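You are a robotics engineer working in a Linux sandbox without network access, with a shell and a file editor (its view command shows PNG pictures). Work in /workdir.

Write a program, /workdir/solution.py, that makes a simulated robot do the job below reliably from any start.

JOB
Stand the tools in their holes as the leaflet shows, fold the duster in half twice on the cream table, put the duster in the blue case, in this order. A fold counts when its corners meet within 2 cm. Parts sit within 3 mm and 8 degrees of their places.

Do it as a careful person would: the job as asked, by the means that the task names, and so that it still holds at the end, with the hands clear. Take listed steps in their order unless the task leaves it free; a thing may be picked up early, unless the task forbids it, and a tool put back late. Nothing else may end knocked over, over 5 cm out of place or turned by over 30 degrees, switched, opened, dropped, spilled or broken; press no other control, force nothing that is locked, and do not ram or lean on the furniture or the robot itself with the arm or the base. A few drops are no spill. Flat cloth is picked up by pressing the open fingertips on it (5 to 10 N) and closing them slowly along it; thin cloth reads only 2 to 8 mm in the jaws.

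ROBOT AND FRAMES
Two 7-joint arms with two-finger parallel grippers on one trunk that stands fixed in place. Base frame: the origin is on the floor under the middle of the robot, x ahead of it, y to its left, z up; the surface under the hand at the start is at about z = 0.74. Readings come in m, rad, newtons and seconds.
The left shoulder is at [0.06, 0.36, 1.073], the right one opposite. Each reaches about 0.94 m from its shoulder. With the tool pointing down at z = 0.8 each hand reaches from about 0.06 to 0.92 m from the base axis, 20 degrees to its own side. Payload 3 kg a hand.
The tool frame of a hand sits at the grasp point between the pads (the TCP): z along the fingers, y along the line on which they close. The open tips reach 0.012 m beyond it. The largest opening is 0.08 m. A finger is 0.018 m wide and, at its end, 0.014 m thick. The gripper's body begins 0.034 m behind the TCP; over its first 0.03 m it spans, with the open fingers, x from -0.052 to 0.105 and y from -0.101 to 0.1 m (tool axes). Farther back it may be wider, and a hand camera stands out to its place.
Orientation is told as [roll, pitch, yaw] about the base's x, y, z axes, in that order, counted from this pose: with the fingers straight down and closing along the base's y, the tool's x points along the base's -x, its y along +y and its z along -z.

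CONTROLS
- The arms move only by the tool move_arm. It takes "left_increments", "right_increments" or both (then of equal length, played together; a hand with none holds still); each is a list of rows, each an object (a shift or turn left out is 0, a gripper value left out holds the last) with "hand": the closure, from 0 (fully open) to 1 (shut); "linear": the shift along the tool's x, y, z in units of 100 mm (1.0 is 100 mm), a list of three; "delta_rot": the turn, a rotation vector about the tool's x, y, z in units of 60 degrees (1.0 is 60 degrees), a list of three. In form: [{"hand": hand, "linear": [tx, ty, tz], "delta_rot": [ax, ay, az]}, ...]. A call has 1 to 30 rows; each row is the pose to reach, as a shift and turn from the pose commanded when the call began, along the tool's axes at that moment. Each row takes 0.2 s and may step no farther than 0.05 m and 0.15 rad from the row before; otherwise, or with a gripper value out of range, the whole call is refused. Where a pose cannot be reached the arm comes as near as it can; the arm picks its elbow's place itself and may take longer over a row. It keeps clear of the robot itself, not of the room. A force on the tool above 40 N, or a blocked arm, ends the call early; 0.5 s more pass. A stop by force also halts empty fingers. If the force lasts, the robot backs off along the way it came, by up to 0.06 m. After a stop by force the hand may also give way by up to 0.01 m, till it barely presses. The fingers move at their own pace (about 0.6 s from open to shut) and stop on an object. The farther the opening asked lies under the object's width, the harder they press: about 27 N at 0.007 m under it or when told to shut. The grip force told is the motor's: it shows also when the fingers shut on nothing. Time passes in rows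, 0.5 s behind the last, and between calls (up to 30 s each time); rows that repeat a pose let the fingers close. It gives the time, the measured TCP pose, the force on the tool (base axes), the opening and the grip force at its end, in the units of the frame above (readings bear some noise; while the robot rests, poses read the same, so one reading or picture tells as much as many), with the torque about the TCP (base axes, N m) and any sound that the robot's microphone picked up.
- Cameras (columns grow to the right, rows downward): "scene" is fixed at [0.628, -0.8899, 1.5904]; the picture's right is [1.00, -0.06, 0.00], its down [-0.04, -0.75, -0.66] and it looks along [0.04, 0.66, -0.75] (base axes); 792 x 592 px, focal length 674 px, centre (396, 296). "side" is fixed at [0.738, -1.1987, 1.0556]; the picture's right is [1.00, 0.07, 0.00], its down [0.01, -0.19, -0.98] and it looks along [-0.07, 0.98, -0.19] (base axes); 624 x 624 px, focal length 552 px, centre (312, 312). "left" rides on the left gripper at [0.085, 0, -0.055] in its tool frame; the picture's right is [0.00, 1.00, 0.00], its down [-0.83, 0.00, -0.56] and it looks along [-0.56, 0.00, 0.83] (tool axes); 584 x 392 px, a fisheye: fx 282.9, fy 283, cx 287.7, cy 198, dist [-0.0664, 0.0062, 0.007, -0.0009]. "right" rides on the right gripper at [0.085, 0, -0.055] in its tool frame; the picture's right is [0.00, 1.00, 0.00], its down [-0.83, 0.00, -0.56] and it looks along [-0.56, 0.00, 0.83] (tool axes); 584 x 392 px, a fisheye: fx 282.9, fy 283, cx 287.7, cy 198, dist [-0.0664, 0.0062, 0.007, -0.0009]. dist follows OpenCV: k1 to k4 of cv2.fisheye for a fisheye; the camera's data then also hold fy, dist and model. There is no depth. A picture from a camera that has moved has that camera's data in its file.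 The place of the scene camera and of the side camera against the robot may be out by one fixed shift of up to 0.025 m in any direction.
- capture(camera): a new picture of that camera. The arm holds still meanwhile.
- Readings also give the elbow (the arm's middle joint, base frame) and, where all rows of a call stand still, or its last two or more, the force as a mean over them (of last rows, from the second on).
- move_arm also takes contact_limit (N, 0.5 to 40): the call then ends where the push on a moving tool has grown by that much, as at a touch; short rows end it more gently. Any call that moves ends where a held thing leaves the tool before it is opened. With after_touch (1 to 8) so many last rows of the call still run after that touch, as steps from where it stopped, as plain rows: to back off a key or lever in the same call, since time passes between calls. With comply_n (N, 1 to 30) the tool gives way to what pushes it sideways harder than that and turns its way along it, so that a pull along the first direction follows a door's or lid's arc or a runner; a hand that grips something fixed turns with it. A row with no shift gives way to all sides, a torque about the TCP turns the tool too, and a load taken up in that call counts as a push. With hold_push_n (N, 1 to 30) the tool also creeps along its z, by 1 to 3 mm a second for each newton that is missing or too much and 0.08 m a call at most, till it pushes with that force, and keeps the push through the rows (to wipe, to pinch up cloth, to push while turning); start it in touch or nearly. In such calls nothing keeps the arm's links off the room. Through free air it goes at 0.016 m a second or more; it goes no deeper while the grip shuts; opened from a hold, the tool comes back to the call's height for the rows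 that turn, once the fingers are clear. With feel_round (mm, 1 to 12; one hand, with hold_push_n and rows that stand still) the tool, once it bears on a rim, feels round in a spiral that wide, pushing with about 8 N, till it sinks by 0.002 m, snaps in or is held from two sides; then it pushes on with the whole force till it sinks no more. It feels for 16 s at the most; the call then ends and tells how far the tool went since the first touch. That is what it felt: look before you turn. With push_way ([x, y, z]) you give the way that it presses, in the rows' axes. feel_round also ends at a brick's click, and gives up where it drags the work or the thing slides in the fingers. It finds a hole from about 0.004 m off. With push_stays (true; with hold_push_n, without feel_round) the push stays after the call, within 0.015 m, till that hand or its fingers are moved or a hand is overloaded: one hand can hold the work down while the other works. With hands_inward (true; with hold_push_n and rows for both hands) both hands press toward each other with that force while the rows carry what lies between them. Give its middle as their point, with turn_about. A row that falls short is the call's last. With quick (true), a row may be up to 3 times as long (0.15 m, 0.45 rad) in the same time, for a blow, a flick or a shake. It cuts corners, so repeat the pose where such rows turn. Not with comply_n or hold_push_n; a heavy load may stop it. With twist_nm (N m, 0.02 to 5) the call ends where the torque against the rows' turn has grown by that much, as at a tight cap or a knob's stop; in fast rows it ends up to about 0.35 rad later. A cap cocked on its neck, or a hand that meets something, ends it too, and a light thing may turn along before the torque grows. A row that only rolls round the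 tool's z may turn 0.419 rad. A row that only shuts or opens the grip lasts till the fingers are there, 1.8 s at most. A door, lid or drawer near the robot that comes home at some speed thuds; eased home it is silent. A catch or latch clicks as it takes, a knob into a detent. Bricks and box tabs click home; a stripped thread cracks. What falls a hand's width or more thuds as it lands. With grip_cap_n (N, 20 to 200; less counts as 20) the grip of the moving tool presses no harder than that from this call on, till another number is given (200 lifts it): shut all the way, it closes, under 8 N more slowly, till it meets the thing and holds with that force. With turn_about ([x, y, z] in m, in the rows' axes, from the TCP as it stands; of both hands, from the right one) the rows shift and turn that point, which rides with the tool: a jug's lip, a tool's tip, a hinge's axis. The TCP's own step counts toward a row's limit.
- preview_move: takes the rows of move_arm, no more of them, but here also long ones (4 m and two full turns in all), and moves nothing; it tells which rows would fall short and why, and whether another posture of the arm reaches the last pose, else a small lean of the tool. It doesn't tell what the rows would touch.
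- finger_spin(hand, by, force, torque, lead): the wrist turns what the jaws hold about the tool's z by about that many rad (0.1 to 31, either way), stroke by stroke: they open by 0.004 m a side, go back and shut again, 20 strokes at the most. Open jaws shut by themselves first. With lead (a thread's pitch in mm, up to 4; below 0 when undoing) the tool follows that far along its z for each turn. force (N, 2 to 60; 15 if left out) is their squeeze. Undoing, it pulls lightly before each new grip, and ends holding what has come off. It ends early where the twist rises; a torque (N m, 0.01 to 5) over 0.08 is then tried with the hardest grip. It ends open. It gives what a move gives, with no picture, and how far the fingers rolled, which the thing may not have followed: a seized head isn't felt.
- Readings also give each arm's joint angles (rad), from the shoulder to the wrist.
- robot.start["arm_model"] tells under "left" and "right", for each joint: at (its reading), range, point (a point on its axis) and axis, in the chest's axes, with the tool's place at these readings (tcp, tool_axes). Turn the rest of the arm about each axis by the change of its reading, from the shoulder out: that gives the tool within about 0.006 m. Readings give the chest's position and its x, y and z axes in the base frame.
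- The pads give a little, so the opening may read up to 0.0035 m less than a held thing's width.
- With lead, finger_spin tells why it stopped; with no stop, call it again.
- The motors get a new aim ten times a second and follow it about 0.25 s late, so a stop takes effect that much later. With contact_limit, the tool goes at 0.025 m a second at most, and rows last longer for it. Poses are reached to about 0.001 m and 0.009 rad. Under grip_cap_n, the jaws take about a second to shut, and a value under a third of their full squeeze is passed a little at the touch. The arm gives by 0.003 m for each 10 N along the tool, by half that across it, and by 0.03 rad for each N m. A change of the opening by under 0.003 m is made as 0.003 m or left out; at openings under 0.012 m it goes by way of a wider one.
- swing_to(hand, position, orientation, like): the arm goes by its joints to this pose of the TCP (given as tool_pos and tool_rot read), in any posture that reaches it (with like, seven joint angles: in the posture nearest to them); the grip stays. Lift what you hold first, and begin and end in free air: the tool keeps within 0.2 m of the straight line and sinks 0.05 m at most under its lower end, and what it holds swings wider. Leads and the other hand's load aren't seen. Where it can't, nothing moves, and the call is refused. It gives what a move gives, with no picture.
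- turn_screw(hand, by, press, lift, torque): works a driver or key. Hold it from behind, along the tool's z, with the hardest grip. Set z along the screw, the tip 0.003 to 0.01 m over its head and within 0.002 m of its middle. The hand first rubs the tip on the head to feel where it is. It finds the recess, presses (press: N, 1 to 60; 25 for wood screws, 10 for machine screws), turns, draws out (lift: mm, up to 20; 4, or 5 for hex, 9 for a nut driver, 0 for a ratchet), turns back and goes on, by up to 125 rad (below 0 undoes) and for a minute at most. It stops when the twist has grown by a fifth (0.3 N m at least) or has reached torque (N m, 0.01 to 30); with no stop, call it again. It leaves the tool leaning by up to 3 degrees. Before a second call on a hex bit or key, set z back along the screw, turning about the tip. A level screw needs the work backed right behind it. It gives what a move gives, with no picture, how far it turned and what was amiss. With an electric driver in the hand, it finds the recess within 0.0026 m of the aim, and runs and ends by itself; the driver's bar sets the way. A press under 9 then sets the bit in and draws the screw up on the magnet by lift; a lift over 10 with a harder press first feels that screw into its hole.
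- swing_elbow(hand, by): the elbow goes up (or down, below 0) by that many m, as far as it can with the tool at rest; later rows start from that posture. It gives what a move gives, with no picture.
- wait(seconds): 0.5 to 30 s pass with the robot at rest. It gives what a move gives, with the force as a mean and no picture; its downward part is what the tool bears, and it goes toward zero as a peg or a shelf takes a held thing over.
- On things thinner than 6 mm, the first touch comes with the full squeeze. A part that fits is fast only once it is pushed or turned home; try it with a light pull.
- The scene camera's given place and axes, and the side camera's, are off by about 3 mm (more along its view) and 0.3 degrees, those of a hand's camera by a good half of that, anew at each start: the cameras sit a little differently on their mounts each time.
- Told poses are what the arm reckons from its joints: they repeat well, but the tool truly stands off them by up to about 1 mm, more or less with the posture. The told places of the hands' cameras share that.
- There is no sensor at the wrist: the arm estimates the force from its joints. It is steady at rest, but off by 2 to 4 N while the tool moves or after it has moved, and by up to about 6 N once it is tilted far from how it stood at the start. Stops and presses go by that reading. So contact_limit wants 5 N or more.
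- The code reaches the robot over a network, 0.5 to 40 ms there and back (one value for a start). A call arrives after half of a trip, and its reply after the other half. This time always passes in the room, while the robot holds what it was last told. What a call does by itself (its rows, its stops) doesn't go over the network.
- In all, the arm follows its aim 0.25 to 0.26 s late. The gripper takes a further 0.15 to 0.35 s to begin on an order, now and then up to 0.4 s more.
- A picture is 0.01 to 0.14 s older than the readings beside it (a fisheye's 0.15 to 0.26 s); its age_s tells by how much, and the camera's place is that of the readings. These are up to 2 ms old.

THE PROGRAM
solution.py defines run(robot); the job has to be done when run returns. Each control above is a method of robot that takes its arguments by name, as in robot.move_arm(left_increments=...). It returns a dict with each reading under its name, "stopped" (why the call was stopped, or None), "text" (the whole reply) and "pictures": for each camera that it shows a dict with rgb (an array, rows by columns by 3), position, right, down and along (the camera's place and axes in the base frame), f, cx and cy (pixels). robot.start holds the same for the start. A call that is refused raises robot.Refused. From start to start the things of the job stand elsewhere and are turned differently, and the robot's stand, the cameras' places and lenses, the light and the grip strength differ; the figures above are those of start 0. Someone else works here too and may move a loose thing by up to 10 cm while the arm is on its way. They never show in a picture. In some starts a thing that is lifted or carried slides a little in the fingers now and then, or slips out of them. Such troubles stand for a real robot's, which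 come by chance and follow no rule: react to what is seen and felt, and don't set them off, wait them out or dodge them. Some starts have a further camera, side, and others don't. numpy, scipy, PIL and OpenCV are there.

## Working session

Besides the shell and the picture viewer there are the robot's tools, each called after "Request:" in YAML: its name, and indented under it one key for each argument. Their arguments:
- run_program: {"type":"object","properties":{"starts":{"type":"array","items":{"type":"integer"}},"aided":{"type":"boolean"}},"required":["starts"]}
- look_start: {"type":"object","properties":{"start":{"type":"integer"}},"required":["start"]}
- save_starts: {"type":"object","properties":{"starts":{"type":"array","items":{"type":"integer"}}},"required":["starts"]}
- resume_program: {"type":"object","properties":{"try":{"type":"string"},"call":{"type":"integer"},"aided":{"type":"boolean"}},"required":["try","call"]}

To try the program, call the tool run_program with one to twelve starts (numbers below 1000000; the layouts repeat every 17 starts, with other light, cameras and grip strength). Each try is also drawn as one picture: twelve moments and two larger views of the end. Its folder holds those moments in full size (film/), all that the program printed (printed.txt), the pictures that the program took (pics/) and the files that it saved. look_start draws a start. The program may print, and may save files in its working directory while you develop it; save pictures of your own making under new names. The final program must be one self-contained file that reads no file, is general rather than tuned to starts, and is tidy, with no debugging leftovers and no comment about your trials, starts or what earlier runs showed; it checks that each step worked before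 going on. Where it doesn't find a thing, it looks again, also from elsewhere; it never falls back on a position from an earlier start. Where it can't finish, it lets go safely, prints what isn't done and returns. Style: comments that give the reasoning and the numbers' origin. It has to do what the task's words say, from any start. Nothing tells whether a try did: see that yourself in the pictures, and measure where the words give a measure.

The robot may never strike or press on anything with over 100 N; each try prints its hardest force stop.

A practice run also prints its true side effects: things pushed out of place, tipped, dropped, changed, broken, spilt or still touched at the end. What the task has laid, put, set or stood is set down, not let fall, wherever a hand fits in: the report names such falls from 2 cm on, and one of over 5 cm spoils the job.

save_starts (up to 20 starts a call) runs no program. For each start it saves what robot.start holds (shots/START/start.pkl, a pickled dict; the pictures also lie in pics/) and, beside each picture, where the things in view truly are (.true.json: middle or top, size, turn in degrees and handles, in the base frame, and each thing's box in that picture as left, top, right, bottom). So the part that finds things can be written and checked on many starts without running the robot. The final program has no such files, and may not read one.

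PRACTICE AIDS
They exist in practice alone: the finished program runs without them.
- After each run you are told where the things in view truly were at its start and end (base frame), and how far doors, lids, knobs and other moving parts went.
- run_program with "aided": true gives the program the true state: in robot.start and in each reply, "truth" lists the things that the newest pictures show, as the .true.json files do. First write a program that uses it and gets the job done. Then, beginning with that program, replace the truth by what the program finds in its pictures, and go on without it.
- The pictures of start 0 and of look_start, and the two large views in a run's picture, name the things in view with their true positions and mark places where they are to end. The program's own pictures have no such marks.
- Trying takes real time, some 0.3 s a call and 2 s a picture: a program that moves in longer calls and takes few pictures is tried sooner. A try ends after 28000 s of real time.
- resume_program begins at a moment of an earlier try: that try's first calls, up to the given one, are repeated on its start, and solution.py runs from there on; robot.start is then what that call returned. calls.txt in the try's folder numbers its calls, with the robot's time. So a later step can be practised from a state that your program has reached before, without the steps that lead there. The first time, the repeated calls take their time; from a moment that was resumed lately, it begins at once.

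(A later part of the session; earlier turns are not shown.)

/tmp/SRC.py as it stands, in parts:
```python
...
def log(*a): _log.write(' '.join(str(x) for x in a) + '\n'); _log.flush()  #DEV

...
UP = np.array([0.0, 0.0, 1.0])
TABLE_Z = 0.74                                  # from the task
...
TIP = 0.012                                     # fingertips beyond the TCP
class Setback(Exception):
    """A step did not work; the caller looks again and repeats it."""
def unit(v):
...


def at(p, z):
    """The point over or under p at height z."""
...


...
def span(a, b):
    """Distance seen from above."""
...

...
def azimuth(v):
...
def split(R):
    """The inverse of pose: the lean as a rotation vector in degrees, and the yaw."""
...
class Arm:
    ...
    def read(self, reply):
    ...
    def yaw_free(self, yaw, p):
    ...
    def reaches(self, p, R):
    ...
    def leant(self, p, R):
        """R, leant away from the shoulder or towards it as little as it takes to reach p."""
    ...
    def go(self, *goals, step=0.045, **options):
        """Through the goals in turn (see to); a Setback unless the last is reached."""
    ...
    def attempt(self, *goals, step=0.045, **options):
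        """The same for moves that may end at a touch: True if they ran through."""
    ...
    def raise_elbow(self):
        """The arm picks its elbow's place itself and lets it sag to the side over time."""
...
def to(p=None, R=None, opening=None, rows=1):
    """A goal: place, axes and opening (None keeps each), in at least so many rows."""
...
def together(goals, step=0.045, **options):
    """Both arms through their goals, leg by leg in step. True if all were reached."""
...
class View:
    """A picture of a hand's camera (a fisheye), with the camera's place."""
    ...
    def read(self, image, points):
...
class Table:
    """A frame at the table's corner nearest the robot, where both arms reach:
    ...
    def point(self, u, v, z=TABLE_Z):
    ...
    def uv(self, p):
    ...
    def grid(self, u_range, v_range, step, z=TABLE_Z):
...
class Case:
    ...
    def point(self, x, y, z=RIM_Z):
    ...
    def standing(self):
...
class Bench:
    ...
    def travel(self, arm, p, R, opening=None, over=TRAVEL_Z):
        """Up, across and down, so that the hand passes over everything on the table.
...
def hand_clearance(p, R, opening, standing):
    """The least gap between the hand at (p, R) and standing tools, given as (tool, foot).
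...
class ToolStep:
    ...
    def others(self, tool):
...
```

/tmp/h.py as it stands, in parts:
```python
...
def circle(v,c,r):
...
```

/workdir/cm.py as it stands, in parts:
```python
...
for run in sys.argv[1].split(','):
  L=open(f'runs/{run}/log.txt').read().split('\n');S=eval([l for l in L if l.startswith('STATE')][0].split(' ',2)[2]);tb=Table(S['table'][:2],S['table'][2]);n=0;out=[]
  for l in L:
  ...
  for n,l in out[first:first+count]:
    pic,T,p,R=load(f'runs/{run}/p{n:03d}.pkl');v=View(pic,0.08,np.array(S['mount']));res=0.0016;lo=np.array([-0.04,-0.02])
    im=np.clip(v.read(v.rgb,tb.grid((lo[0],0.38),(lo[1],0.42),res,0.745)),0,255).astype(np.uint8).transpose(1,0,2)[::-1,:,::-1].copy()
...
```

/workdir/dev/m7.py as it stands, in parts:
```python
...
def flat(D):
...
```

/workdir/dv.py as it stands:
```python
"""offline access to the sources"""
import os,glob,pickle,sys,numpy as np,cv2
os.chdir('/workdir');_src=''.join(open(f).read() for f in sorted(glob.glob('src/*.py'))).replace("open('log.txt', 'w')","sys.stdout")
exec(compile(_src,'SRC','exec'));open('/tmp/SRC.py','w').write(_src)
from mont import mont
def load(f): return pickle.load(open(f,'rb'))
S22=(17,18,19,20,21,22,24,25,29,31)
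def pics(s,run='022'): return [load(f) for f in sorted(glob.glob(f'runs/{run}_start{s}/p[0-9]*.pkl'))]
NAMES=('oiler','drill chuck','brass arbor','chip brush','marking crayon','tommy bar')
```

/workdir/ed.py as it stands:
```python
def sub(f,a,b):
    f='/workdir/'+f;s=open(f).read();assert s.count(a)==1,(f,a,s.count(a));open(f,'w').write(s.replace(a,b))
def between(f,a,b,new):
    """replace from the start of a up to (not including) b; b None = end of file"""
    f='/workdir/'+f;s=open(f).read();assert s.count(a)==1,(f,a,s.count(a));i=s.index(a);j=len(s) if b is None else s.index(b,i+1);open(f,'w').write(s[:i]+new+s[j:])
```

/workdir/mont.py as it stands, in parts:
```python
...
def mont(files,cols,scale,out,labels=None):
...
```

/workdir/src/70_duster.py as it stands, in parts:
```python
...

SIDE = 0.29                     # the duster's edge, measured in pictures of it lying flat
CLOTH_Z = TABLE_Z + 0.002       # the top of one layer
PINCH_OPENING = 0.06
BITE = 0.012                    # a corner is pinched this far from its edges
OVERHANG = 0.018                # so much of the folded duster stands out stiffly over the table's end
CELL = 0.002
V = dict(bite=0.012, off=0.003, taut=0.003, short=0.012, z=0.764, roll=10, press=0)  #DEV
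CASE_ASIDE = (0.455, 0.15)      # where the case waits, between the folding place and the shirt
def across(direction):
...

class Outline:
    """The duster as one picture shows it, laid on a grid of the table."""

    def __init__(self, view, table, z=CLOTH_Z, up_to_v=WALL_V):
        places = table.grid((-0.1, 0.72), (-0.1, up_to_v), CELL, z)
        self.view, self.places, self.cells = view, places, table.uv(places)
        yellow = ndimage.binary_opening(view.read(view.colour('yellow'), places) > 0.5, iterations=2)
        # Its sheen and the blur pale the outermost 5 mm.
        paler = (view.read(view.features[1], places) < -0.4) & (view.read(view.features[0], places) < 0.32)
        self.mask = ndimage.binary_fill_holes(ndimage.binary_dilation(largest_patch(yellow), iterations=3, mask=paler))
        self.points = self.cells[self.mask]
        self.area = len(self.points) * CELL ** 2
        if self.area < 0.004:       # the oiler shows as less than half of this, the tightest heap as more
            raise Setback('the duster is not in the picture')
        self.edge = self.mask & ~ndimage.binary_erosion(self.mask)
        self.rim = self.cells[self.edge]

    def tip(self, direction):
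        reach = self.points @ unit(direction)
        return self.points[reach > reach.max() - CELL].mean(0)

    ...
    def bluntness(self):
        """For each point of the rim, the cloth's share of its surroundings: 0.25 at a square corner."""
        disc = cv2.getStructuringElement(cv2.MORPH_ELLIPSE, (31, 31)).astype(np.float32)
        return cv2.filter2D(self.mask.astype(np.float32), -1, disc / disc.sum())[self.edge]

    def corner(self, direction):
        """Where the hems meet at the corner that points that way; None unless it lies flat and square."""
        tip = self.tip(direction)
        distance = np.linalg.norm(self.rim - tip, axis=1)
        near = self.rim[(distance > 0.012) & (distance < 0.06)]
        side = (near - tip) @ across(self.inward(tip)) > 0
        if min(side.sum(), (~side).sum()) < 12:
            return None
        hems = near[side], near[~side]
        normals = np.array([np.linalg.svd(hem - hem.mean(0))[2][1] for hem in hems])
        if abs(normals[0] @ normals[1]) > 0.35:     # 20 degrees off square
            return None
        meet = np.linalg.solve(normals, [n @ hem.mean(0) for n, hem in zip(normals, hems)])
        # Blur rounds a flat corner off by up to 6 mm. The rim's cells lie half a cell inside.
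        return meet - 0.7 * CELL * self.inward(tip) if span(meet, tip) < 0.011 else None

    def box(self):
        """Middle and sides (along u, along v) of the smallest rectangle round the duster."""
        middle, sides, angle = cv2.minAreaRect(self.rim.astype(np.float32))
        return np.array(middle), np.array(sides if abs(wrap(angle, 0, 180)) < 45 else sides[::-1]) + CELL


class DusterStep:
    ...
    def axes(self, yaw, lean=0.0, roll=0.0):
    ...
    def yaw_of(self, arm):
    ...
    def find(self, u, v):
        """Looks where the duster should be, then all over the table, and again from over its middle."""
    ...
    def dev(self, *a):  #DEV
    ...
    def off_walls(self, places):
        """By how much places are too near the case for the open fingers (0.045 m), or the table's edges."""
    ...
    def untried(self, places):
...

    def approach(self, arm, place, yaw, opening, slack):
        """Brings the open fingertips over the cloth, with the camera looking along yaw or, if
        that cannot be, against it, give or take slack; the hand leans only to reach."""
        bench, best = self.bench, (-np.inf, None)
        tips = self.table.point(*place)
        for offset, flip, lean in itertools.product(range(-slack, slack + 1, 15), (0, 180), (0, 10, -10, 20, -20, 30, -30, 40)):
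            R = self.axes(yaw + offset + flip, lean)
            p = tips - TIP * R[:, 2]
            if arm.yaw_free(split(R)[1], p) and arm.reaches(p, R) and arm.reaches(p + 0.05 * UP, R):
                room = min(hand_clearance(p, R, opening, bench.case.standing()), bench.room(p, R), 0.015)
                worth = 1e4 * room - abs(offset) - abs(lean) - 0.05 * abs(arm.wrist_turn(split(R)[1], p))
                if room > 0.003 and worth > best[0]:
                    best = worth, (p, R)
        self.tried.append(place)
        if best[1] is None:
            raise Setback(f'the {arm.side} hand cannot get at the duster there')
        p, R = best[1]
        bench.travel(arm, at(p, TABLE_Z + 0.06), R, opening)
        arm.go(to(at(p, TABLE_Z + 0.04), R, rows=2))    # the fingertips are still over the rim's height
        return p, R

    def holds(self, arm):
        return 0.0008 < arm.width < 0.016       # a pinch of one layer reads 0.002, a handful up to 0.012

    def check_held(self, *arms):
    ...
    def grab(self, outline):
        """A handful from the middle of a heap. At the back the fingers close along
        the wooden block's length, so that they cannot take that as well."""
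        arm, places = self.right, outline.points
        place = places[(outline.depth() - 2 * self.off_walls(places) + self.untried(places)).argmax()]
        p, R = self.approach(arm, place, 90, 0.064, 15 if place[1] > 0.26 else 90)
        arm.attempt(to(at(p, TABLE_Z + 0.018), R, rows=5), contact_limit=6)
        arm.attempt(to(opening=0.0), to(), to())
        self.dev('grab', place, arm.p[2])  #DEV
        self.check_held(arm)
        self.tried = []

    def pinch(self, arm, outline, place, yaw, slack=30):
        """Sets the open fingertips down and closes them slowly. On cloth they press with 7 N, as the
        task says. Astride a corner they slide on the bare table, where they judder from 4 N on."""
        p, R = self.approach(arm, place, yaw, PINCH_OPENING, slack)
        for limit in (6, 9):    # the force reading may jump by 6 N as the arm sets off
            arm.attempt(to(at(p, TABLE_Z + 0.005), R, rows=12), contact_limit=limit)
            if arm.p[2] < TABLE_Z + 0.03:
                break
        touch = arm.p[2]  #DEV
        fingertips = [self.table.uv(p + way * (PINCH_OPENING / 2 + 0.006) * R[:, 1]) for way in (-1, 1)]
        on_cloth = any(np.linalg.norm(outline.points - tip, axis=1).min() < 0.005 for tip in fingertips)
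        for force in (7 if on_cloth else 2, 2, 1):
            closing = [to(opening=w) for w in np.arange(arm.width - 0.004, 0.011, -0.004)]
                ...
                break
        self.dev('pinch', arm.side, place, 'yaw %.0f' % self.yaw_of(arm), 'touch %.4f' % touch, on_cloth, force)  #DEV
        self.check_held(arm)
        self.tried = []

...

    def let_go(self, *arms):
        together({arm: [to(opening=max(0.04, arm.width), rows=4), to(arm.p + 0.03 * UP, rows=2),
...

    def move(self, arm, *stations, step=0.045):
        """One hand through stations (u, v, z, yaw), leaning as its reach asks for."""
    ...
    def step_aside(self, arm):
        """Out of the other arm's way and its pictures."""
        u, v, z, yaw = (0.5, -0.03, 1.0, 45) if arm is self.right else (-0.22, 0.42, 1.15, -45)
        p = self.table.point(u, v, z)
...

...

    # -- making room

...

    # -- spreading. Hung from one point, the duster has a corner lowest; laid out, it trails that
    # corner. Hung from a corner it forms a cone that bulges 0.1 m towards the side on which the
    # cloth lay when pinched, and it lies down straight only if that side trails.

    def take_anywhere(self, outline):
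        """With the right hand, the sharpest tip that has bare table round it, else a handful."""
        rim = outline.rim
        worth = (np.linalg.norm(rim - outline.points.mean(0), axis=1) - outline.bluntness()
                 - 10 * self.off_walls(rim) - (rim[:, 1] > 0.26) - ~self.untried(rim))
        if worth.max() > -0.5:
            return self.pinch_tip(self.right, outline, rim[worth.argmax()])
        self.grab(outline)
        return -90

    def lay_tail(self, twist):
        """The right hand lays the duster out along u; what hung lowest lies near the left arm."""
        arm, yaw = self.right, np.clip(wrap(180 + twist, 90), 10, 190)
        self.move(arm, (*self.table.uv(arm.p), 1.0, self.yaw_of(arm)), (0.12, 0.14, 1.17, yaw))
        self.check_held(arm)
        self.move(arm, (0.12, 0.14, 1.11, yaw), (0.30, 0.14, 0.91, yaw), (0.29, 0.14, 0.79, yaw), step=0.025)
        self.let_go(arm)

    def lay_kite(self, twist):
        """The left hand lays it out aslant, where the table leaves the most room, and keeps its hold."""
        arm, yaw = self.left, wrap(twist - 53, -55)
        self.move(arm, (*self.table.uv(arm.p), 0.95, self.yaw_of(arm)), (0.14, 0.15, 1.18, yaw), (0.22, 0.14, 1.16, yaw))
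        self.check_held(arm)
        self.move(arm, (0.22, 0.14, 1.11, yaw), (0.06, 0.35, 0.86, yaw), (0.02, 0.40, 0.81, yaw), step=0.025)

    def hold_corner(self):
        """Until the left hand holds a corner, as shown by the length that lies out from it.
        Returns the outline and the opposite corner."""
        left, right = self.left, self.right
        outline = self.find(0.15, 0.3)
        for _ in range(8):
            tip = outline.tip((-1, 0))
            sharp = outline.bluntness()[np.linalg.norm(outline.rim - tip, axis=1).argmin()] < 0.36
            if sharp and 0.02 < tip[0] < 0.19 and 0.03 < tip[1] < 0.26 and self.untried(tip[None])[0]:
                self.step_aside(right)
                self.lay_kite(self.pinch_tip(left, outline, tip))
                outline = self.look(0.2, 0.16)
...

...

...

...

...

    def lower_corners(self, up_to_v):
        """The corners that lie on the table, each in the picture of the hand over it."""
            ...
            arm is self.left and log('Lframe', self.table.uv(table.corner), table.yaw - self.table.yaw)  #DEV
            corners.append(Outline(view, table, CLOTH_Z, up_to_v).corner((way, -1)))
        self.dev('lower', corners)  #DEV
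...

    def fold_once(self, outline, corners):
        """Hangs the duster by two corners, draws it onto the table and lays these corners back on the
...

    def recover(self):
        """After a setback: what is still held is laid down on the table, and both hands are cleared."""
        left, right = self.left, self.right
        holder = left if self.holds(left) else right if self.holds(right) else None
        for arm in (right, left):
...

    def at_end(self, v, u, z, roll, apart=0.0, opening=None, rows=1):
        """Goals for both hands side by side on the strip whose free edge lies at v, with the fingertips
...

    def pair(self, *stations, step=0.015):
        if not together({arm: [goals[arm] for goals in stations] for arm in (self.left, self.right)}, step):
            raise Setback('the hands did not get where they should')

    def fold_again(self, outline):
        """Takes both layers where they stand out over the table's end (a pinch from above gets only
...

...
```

View /workdir/v/a.png

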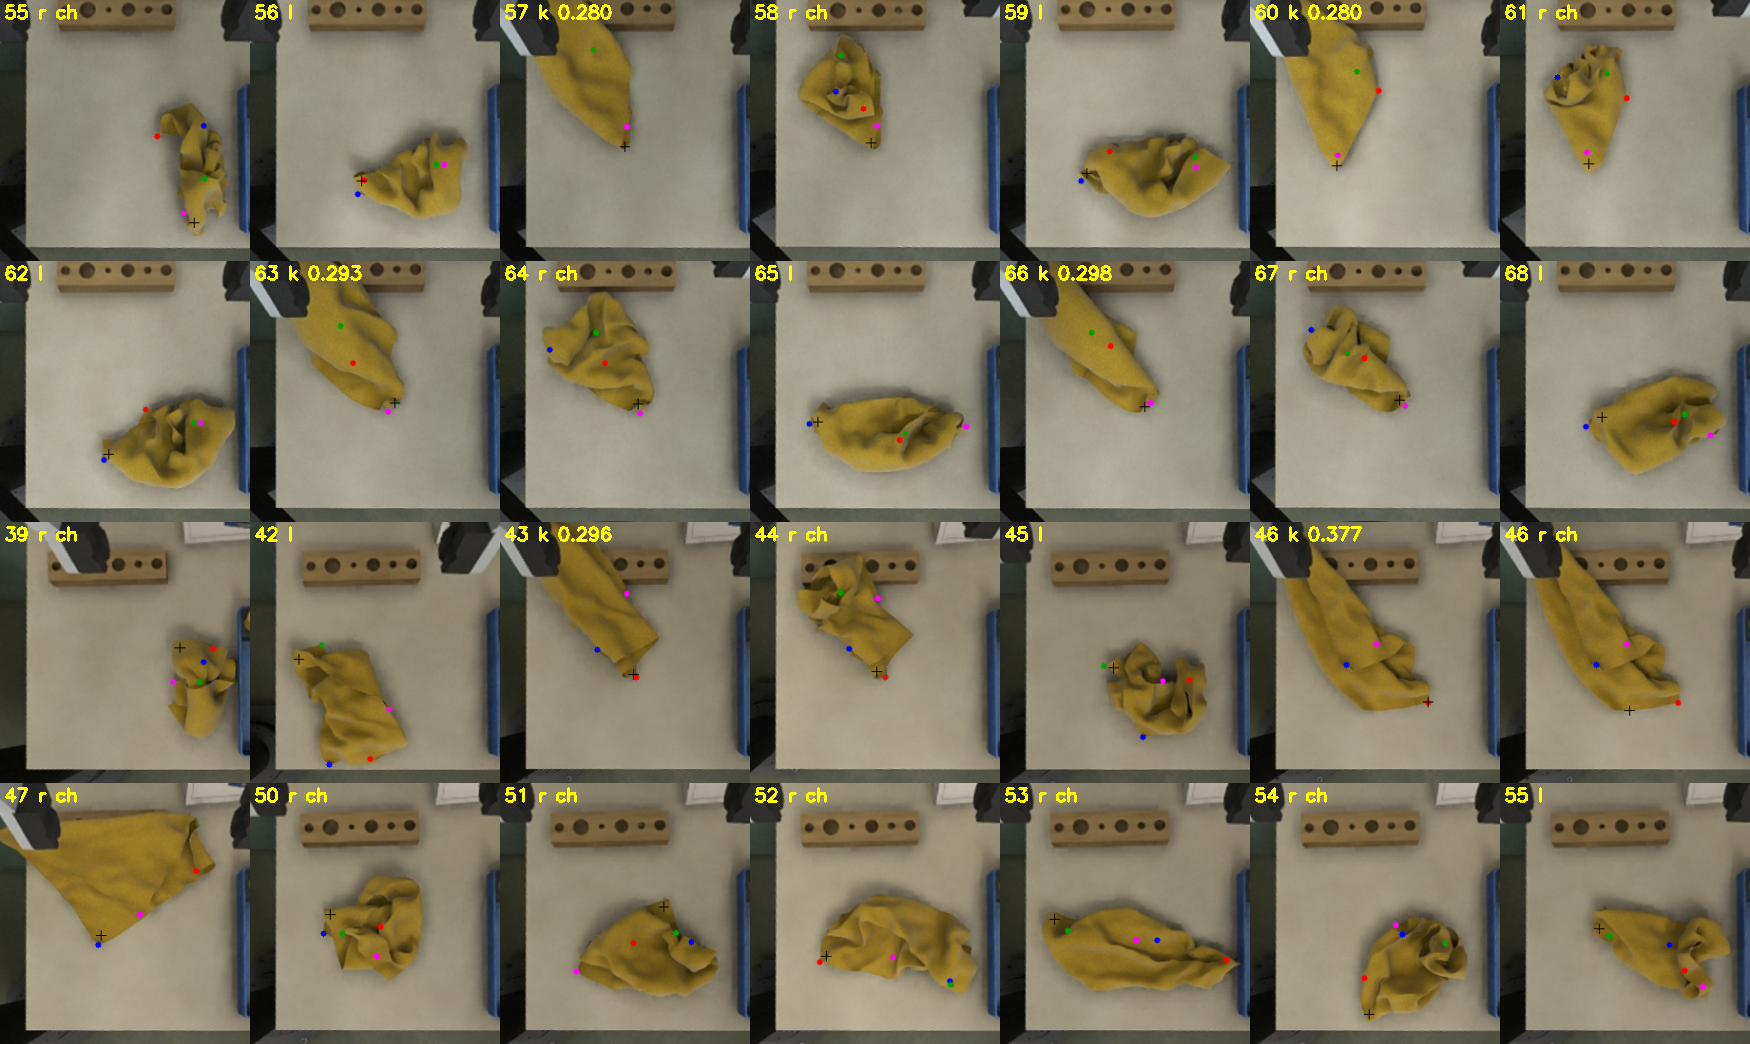

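```bash
cd /workdir; cp src/70_duster.py dev/old70.py
python - <<'E'
from ed import *
f='src/70_duster.py'
between(f,"        self.edge = self.mask &","    def tip(","""        border = max(cv2.findContours(self.mask.astype(np.uint8), cv2.RETR_LIST, cv2.CHAIN_APPROX_NONE)[0], key=len)
        self.border = border[:, 0, 1], border[:, 0, 0]
        self.rim = self.cells[self.border]

""")
sub(f,"disc / disc.sum())[self.edge]","disc / disc.sum())[self.border]")
between(f,"    def corner(self, direction):","        distance = np","""    def corner(self, tip):
        \"\"\"Where the hems meet at that tip; None unless it lies flat and square.\"\"\"
""")
sub(f,"    def box(self):",'''    def edges(self):
        """Pairs of rim points to lift the duster by, the best first. After a draw the front tip is a
        true corner, and the straight rim that runs from it a hem. The rim at the back, where the
        hands were, would only give the same lay again."""
        blunt = self.bluntness()
        sharpest = np.flatnonzero((blunt == ndimage.minimum_filter1d(blunt, 15, mode='wrap')) & (blunt < 0.38))
        picks = np.union1d(sharpest, np.arange(0, len(self.rim), 7))
        front = self.rim[:, 1].min()
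        bonus = np.isin(picks, sharpest) * np.interp(self.rim[picks, 1] - front, (0.02, 0.12), (0.07, 0.02))
        pairs = []
        for i, j in itertools.permutations(range(len(picks)), 2):
            a, b = self.rim[picks[i]], self.rim[picks[j]]
            # Nearer than 0.185 m the wrists would meet; aslant the other way the arms would cross.
            if 0.185 < span(a, b) < SIDE + 0.02 and -100 < azimuth(b - a) < 45:
                beside = (self.rim - a) @ across(unit(b - a))
                side = 1 if beside.max() < -beside.min() else -1
                outward = side * across(unit(b - a))
                worth = (0.5 * span(a, b) + bonus[i] + bonus[j] - 2 * min((side * beside).max(), 0.04)
                         - 0.15 * max(outward[1], 0) - 0.001 * max(azimuth(b - a) - 15, 0))
                pairs.append((worth, a, b, outward))
        return [pair[1:] for pair in sorted(pairs, key=lambda pair: -pair[0])]

    def rim_at(self, place, outward):
        """The duster's outermost point in the lane that a finger sweeps through the place."""
        offsets = self.points - place
        lane = offsets[(abs(offsets @ across(outward)) < 0.005) & (abs(offsets @ outward) < 0.06)]
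        return place + outward * (lane @ outward).max() if len(lane) else place

    def box(self):''')
between(f,"    def approach(self","    def holds(",'''    def plan_touch(self, arm, place, yaws, opening, lean=0):
        """The hand's pose with its open fingertips on the table at the place, for the best of the
        yaws; it leans more than asked only to reach. None if there is no room or reach."""
        bench, best = self.bench, (-np.inf, None)
        for (rank, yaw), more in itertools.product(enumerate(yaws), (0, 10, -10, 20, -20, 30)):
            R = self.axes(yaw, lean + more)
            p = self.table.point(*place) - TIP * R[:, 2]
            if arm.yaw_free(split(R)[1], p) and arm.reaches(p, R) and arm.reaches(p + 0.05 * UP, R):
                room = min(hand_clearance(p, R, opening, bench.case.standing()), bench.room(p, R), 0.015)
                worth = 1e4 * room - 5 * rank - abs(more)
                if room > 0.003 and worth > best[0] and abs(lean + more) <= 30:
                    best = worth, (p, R)
        return best[1]

    def hover(self, arm, touch, opening):
        if touch is None:
            raise Setback(f'the {arm.side} hand cannot get at the duster')
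        p, R = touch
        self.bench.travel(arm, at(p, TABLE_Z + 0.06), R, opening)
        arm.raise_elbow()
        arm.go(to(at(p, TABLE_Z + 0.04), R, rows=2))    # the fingertips are still over the rim's height

''')
between(f,"        p, R = self.approach(arm, place, 90, 0.064","        arm.attempt(to(opening=0.0), to(), to())","""        self.tried.append(place)
        yaws = (90, 75, 105, 270) if place[1] > 0.26 else (90, 60, 120, 30, 150, 0, 180)
        self.hover(arm, self.plan_touch(arm, place, yaws, 0.064), 0.064)
        arm.attempt(to(at(arm.p, TABLE_Z + 0.018), rows=5), contact_limit=6)
""")
sub(f,"""        self.check_held(arm)
        self.tried = []

    def pinch(self, arm, outline, place, yaw, slack=30):""","""        self.check_held(arm)

    def pinch(self, arm, outline, touch):""")
sub(f,"        p, R = self.approach(arm, place, yaw, PINCH_OPENING, slack)\n","        self.hover(arm, touch, PINCH_OPENING)\n        p, R = touch\n")
sub(f,"touch = arm.p[2]  #DEV","z0 = arm.p[2]  #DEV")
between(f,"        self.dev('pinch', arm.side","    def let_go(","""        self.dev('pinch', arm.side, self.table.uv(p + TIP * R[:, 2]), 'yaw %.0f' % self.yaw_of(arm), 'touch %.4f' % z0, on_cloth, force)  #DEV
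        self.check_held(arm)

""")
between(f,"        u, v, z, yaw = (0.5, -0.03","    # -- making room",'''        u, v, z, yaw = (0.5, -0.03, 1.0, 110) if arm is self.right else (-0.17, 0.42, 1.1, -30)
        p = self.table.point(u, v, z)
        self.bench.travel(arm, p, arm.leant(p, self.axes(yaw)))

    def both(self, goals, step=0.045):
        if not together(goals, step):
            raise Setback('the hands did not get where they should')

    def carry(self, spacing, *stations, step=0.045):
        """Both hands, spacing apart along u and cameras outside, through stations (u of their middle,
        v, z, roll). Before the table only the left one rolls: its palm would meet the right shoulder."""
        goals, lean = {self.left: [], self.right: []}, max(lean_apart(spacing), 5)
        for u, v, z, roll in stations:
            goals[self.left].append(to(self.table.point(u - spacing / 2, v, z), self.axes(0, lean + 5, roll)))
            goals[self.right].append(to(self.table.point(u + spacing / 2, v, z), self.axes(180, lean - 5, -max(roll, 0))))
        self.both(goals, step)
        self.check_held(self.left, self.right)

''')
sub(f,"class Outline:",'''def lean_apart(spacing):
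    """The wrists need 0.26 m between them, and stand 0.3 m behind the TCPs."""
    return float(np.degrees(max(0.26 - spacing, 0) / 0.6)) * 1.8


class Outline:''')
between(f,"    # -- spreading.","    def lower_corners",'''    # -- spreading

    def pull_out(self, outline):
        """One hand lets a heap hang and draws it out along u, long enough for two hands. It takes
        the sharpest tip that has bare table round it, else a handful."""
        arm, rim = self.right, outline.rim
        worth = (np.linalg.norm(rim - outline.points.mean(0), axis=1) - outline.bluntness()
                 - 10 * self.off_walls(rim) - (rim[:, 1] > 0.26) - ~self.untried(rim))
        if worth.max() > -0.4:
            tip = rim[worth.argmax()]
            inward = outline.inward(tip)
            self.tried.append(tip)
            yaws = azimuth(inward) + np.array([0, 180, 20, 200, -20, 160])
            self.pinch(arm, outline, self.plan_touch(arm, tip + BITE * inward, yaws, PINCH_OPENING))
        else:
            self.grab(outline)
        self.lay_out(arm)

    def lay_out(self, arm):
        yaw, start, end = (90, 0.12, 0.30) if arm is self.right else (0, 0.2, 0.04)
        self.move(arm, (*self.table.uv(arm.p), max(arm.p[2], 1.1), self.yaw_of(arm)), (start, 0.15, 1.15, yaw))
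        self.check_held(arm)
        self.move(arm, (start, 0.15, 0.93, yaw), (end, 0.15, 0.79, yaw), step=0.035)
        self.let_go(arm)
        self.tried = []

    def take_edge(self, outline):
        """Both hands pinch the best edge near its ends, across it, with one fingertip on the cloth:
        this takes only the top layer. Returns whether it seems a whole hem; None if no edge will do."""
        for a, b, outward in outline.edges():
            corners = outline.corner(a), outline.corner(b)
            whole = all(c is not None for c in corners) and abs(span(*corners) - SIDE) < 0.014
            a, b = corners if whole else (a, b)
            along, bite = unit(b - a), BITE if whole else BITE + 0.004
            # The less the fingers gather, the less a corner is tucked under when it is let go.
            places = np.array([outline.rim_at(place, outward) + (V['off'] if whole else 0.004) * outward
                               for place in (a + bite * along, b - bite * along)])
            if self.off_walls(places + 0.02 * abs(outward)).any() or not self.untried(places).all():
                continue
            touches = [self.plan_touch(arm, place, [azimuth(way * along)], PINCH_OPENING, lean_apart(span(*places)))
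                       for arm, place, way in zip((self.left, self.right), places, (1, -1))]
            if all(touches):
                break
        else:
            return None
        log('edge', a, b, whole, '%.3f' % span(a, b))  #DEV
        self.step_aside(self.right)
        for arm, touch in zip((self.left, self.right), touches):
            self.pinch(arm, outline, touch)
        return whole

    def draw_on(self, spacing, u):
        """Both hands hang the duster before the table's front edge and begin to draw it onto
        the top. The edge smooths out the lower corners, which would land tucked under."""
        self.carry(spacing, (u, 0.15, 0.93, 0), (u, 0.09, 1.06, 0))
        self.carry(spacing, (u, 0.04, 1.06, -40), (u, -0.04, 1.05, -50), (u, -0.04, 0.92, -50), step=0.03)
        self.carry(spacing, (u, 0.04, 0.88, -35), (u, 0.13, 0.83, 0), step=0.02)

    def lay_down(self, spacing, u):
        self.carry(spacing, (u, 0.32, 0.79, 15), step=0.025)
        self.let_go(self.left, self.right)
        self.step_aside(self.left)
        self.tried = []

    def spread_and_fold(self):
        """One round of spreading; True if it went on into the first fold."""
        outline = self.find(0.17, 0.19)
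        whole = self.take_edge(outline)
        if whole is None:
            self.pull_out(outline)
            return False
        spacing = span(self.left.p, self.right.p)
        if whole and self.fold_once(spacing + V['taut']):
            return True
        self.draw_on(spacing - 0.004, 0.165)
        self.lay_down(spacing - 0.004, 0.165)
        return False

    # -- folding

''')
sub(f,"            corners.append(Outline(view, table, CLOTH_Z, up_to_v).corner((way, -1)))","            outline = Outline(view, table, CLOTH_Z, up_to_v)\n            corners.append(outline.corner(outline.tip((way, -1))))")
between(f,"    def fold_once(","    def recover(",'''    def fold_once(self, spacing):
        """Draws the duster, held by two corners, onto the table and lays these back on the others. It
        ends as a strip along u that stands out over the table's end. False if it did not lie flat."""
        left, right = self.left, self.right
        u = SIDE / 2 - OVERHANG + 0.014     # the part that stands out pulls the rest that much after it
        for _ in range(3):
            self.draw_on(spacing, u)
            self.carry(spacing, (u, 0.345, 0.85, 0), (u, 0.25, 0.865, 0), step=0.02)
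            near, far = self.lower_corners(0.21)
            if far is None or far[1] > 0.15:
                return False
            error = far[0] - (SIDE - OVERHANG)
            if abs(error) < 0.008 and near is not None and abs(span(near, far) - SIDE) < 0.014:
                break
            u -= 0.7 * error
        else:
            return False
        along = unit(far - near)
        for stations, step in ((((0.07, 0.80), (0.04, 0.778)), 0.012), (((V['short'], V['z']),), 0.007)):
            self.both({arm: [to(self.table.point(*((near + far - way * spacing * along) / 2 + short * across(along)), z),
                                self.axes(90 - 90 * way, 5 + 5 * way, V['roll'] * way)) for short, z in stations]
                       for arm, way in ((left, 1), (right, -1))}, step)
        self.check_held(left, right)
        self.let_go(left, right)
        self.step_aside(left)
        return True

''')
between(f,"        holder = left if self.holds(left)","    def at_end(",'''        holder = next((arm for arm in (right, left) if self.holds(arm) and arm.p[2] > TABLE_Z + 0.03), None)
        for arm in (right, left):
            if arm is not holder:
                self.let_go(arm)
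                self.step_aside(arm)
        if holder:
            self.lay_out(holder)
            self.step_aside(holder)

''')
between(f,"        if not together({arm: [goals[arm] for goals in stations]","    def fold_again","""        self.both({arm: [goals[arm] for goals in stations] for arm in (self.left, self.right)}, step)

""")
sub(f,"off=0.003","off=0.010")
sub(f,"SIDE = 0.29  ","SIDE = 0.293 ")
E
cat > /tmp/a.py <<'E'
from dv import *
import re,time
# offline: which edge would be chosen on earlier pictures
ims=[];lab=[]
for run,ns in (('036_start60',(42,45,47,50,52,53,55)),('036_start59',(56,59,62,65,68)),('036_start68',(48,49)),('036_start71',())):
  L=open(f'runs/{run}/log.txt').read().split('\n');S=eval([l for l in L if l.startswith('STATE')][0].split(' ',2)[2]);tb=Table(S['table'][:2],S['table'][2])
  for n in ns:
    pic,T,p,R=load(f'runs/{run}/p{n:03d}.pkl');v=View(pic,0.08,np.array(S['mount']),np.array(S['tint']['right'],np.float32));res=0.0016;lo=np.array([-0.04,-0.02])
    im=np.clip(v.read(v.rgb,tb.grid((lo[0],0.38),(lo[1],0.42),res,0.745)),0,255).astype(np.uint8).transpose(1,0,2)[::-1,:,::-1].copy()
    P=lambda q:(int((q[0]-lo[0])/res),int(im.shape[0]-(q[1]-lo[1])/res))
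    t=time.time();o=Outline(v,tb);E=o.edges();t=time.time()-t
    for q in o.rim[::2]: cv2.circle(im,P(q),0,(255,0,0))
    if E: cv2.arrowedLine(im,P(E[0][0]),P(E[0][1]),(0,0,255),1,tipLength=.05)
    ims.append(im);lab.append('%d %.1fs %s'%(n,t,E and [int(o.corner(q) is not None) for q in E[0][:2]]))
mont(ims,7,0.95,'v/a.png',lab)
E
python - < /tmp/a.py
```

```text
(no output)
```

View /workdir/v/a.png

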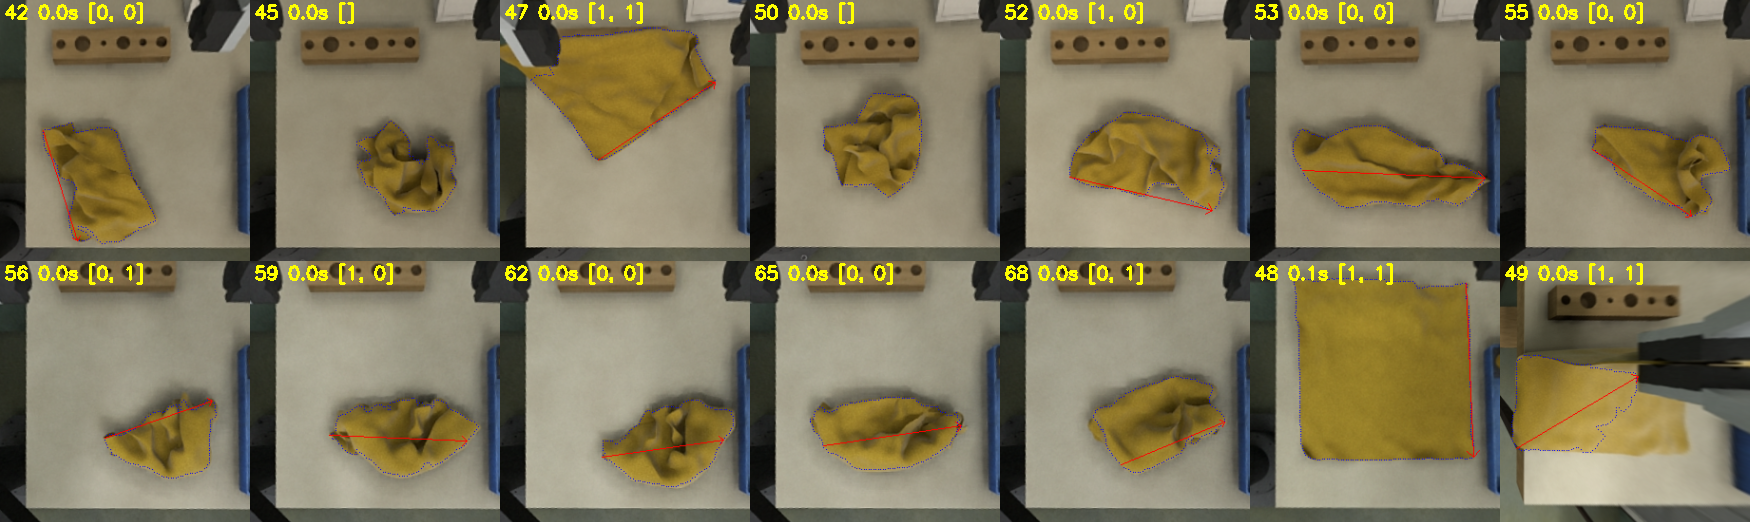

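```bash
cd /workdir; ls; ls src dev; wc -l src/*
```

```text
build.sh
cm.py
cz.py
dev
dv.py
ed.py
geo.py
ik.py
lay.py
lg.sh
looks.py
mont.py
pics
pv.py
rs.py
runs
shots
show.sh
snaps.py
solution.py
src
start0
tr.py
v
zoom.py
dev:
base0.py
base1.py
c1.py
d1.py
e1.py
e2.py
e3.py
e4.py
e5.py
e6.py
m1.py
m2.py
m3.py
m4.py
m5.py
m6.py
m7.py
old70.py
state.py

src:
10_motion.py
20_view.py
25_table.py
30_things.py
40_bench.py
50_tools.py
60_case.py
70_duster.py
  262 src/10_motion.py
  110 src/20_view.py
  104 src/25_table.py
  269 src/30_things.py
  121 src/40_bench.py
  238 src/50_tools.py
   77 src/60_case.py
  463 src/70_duster.py
 1644 total
```

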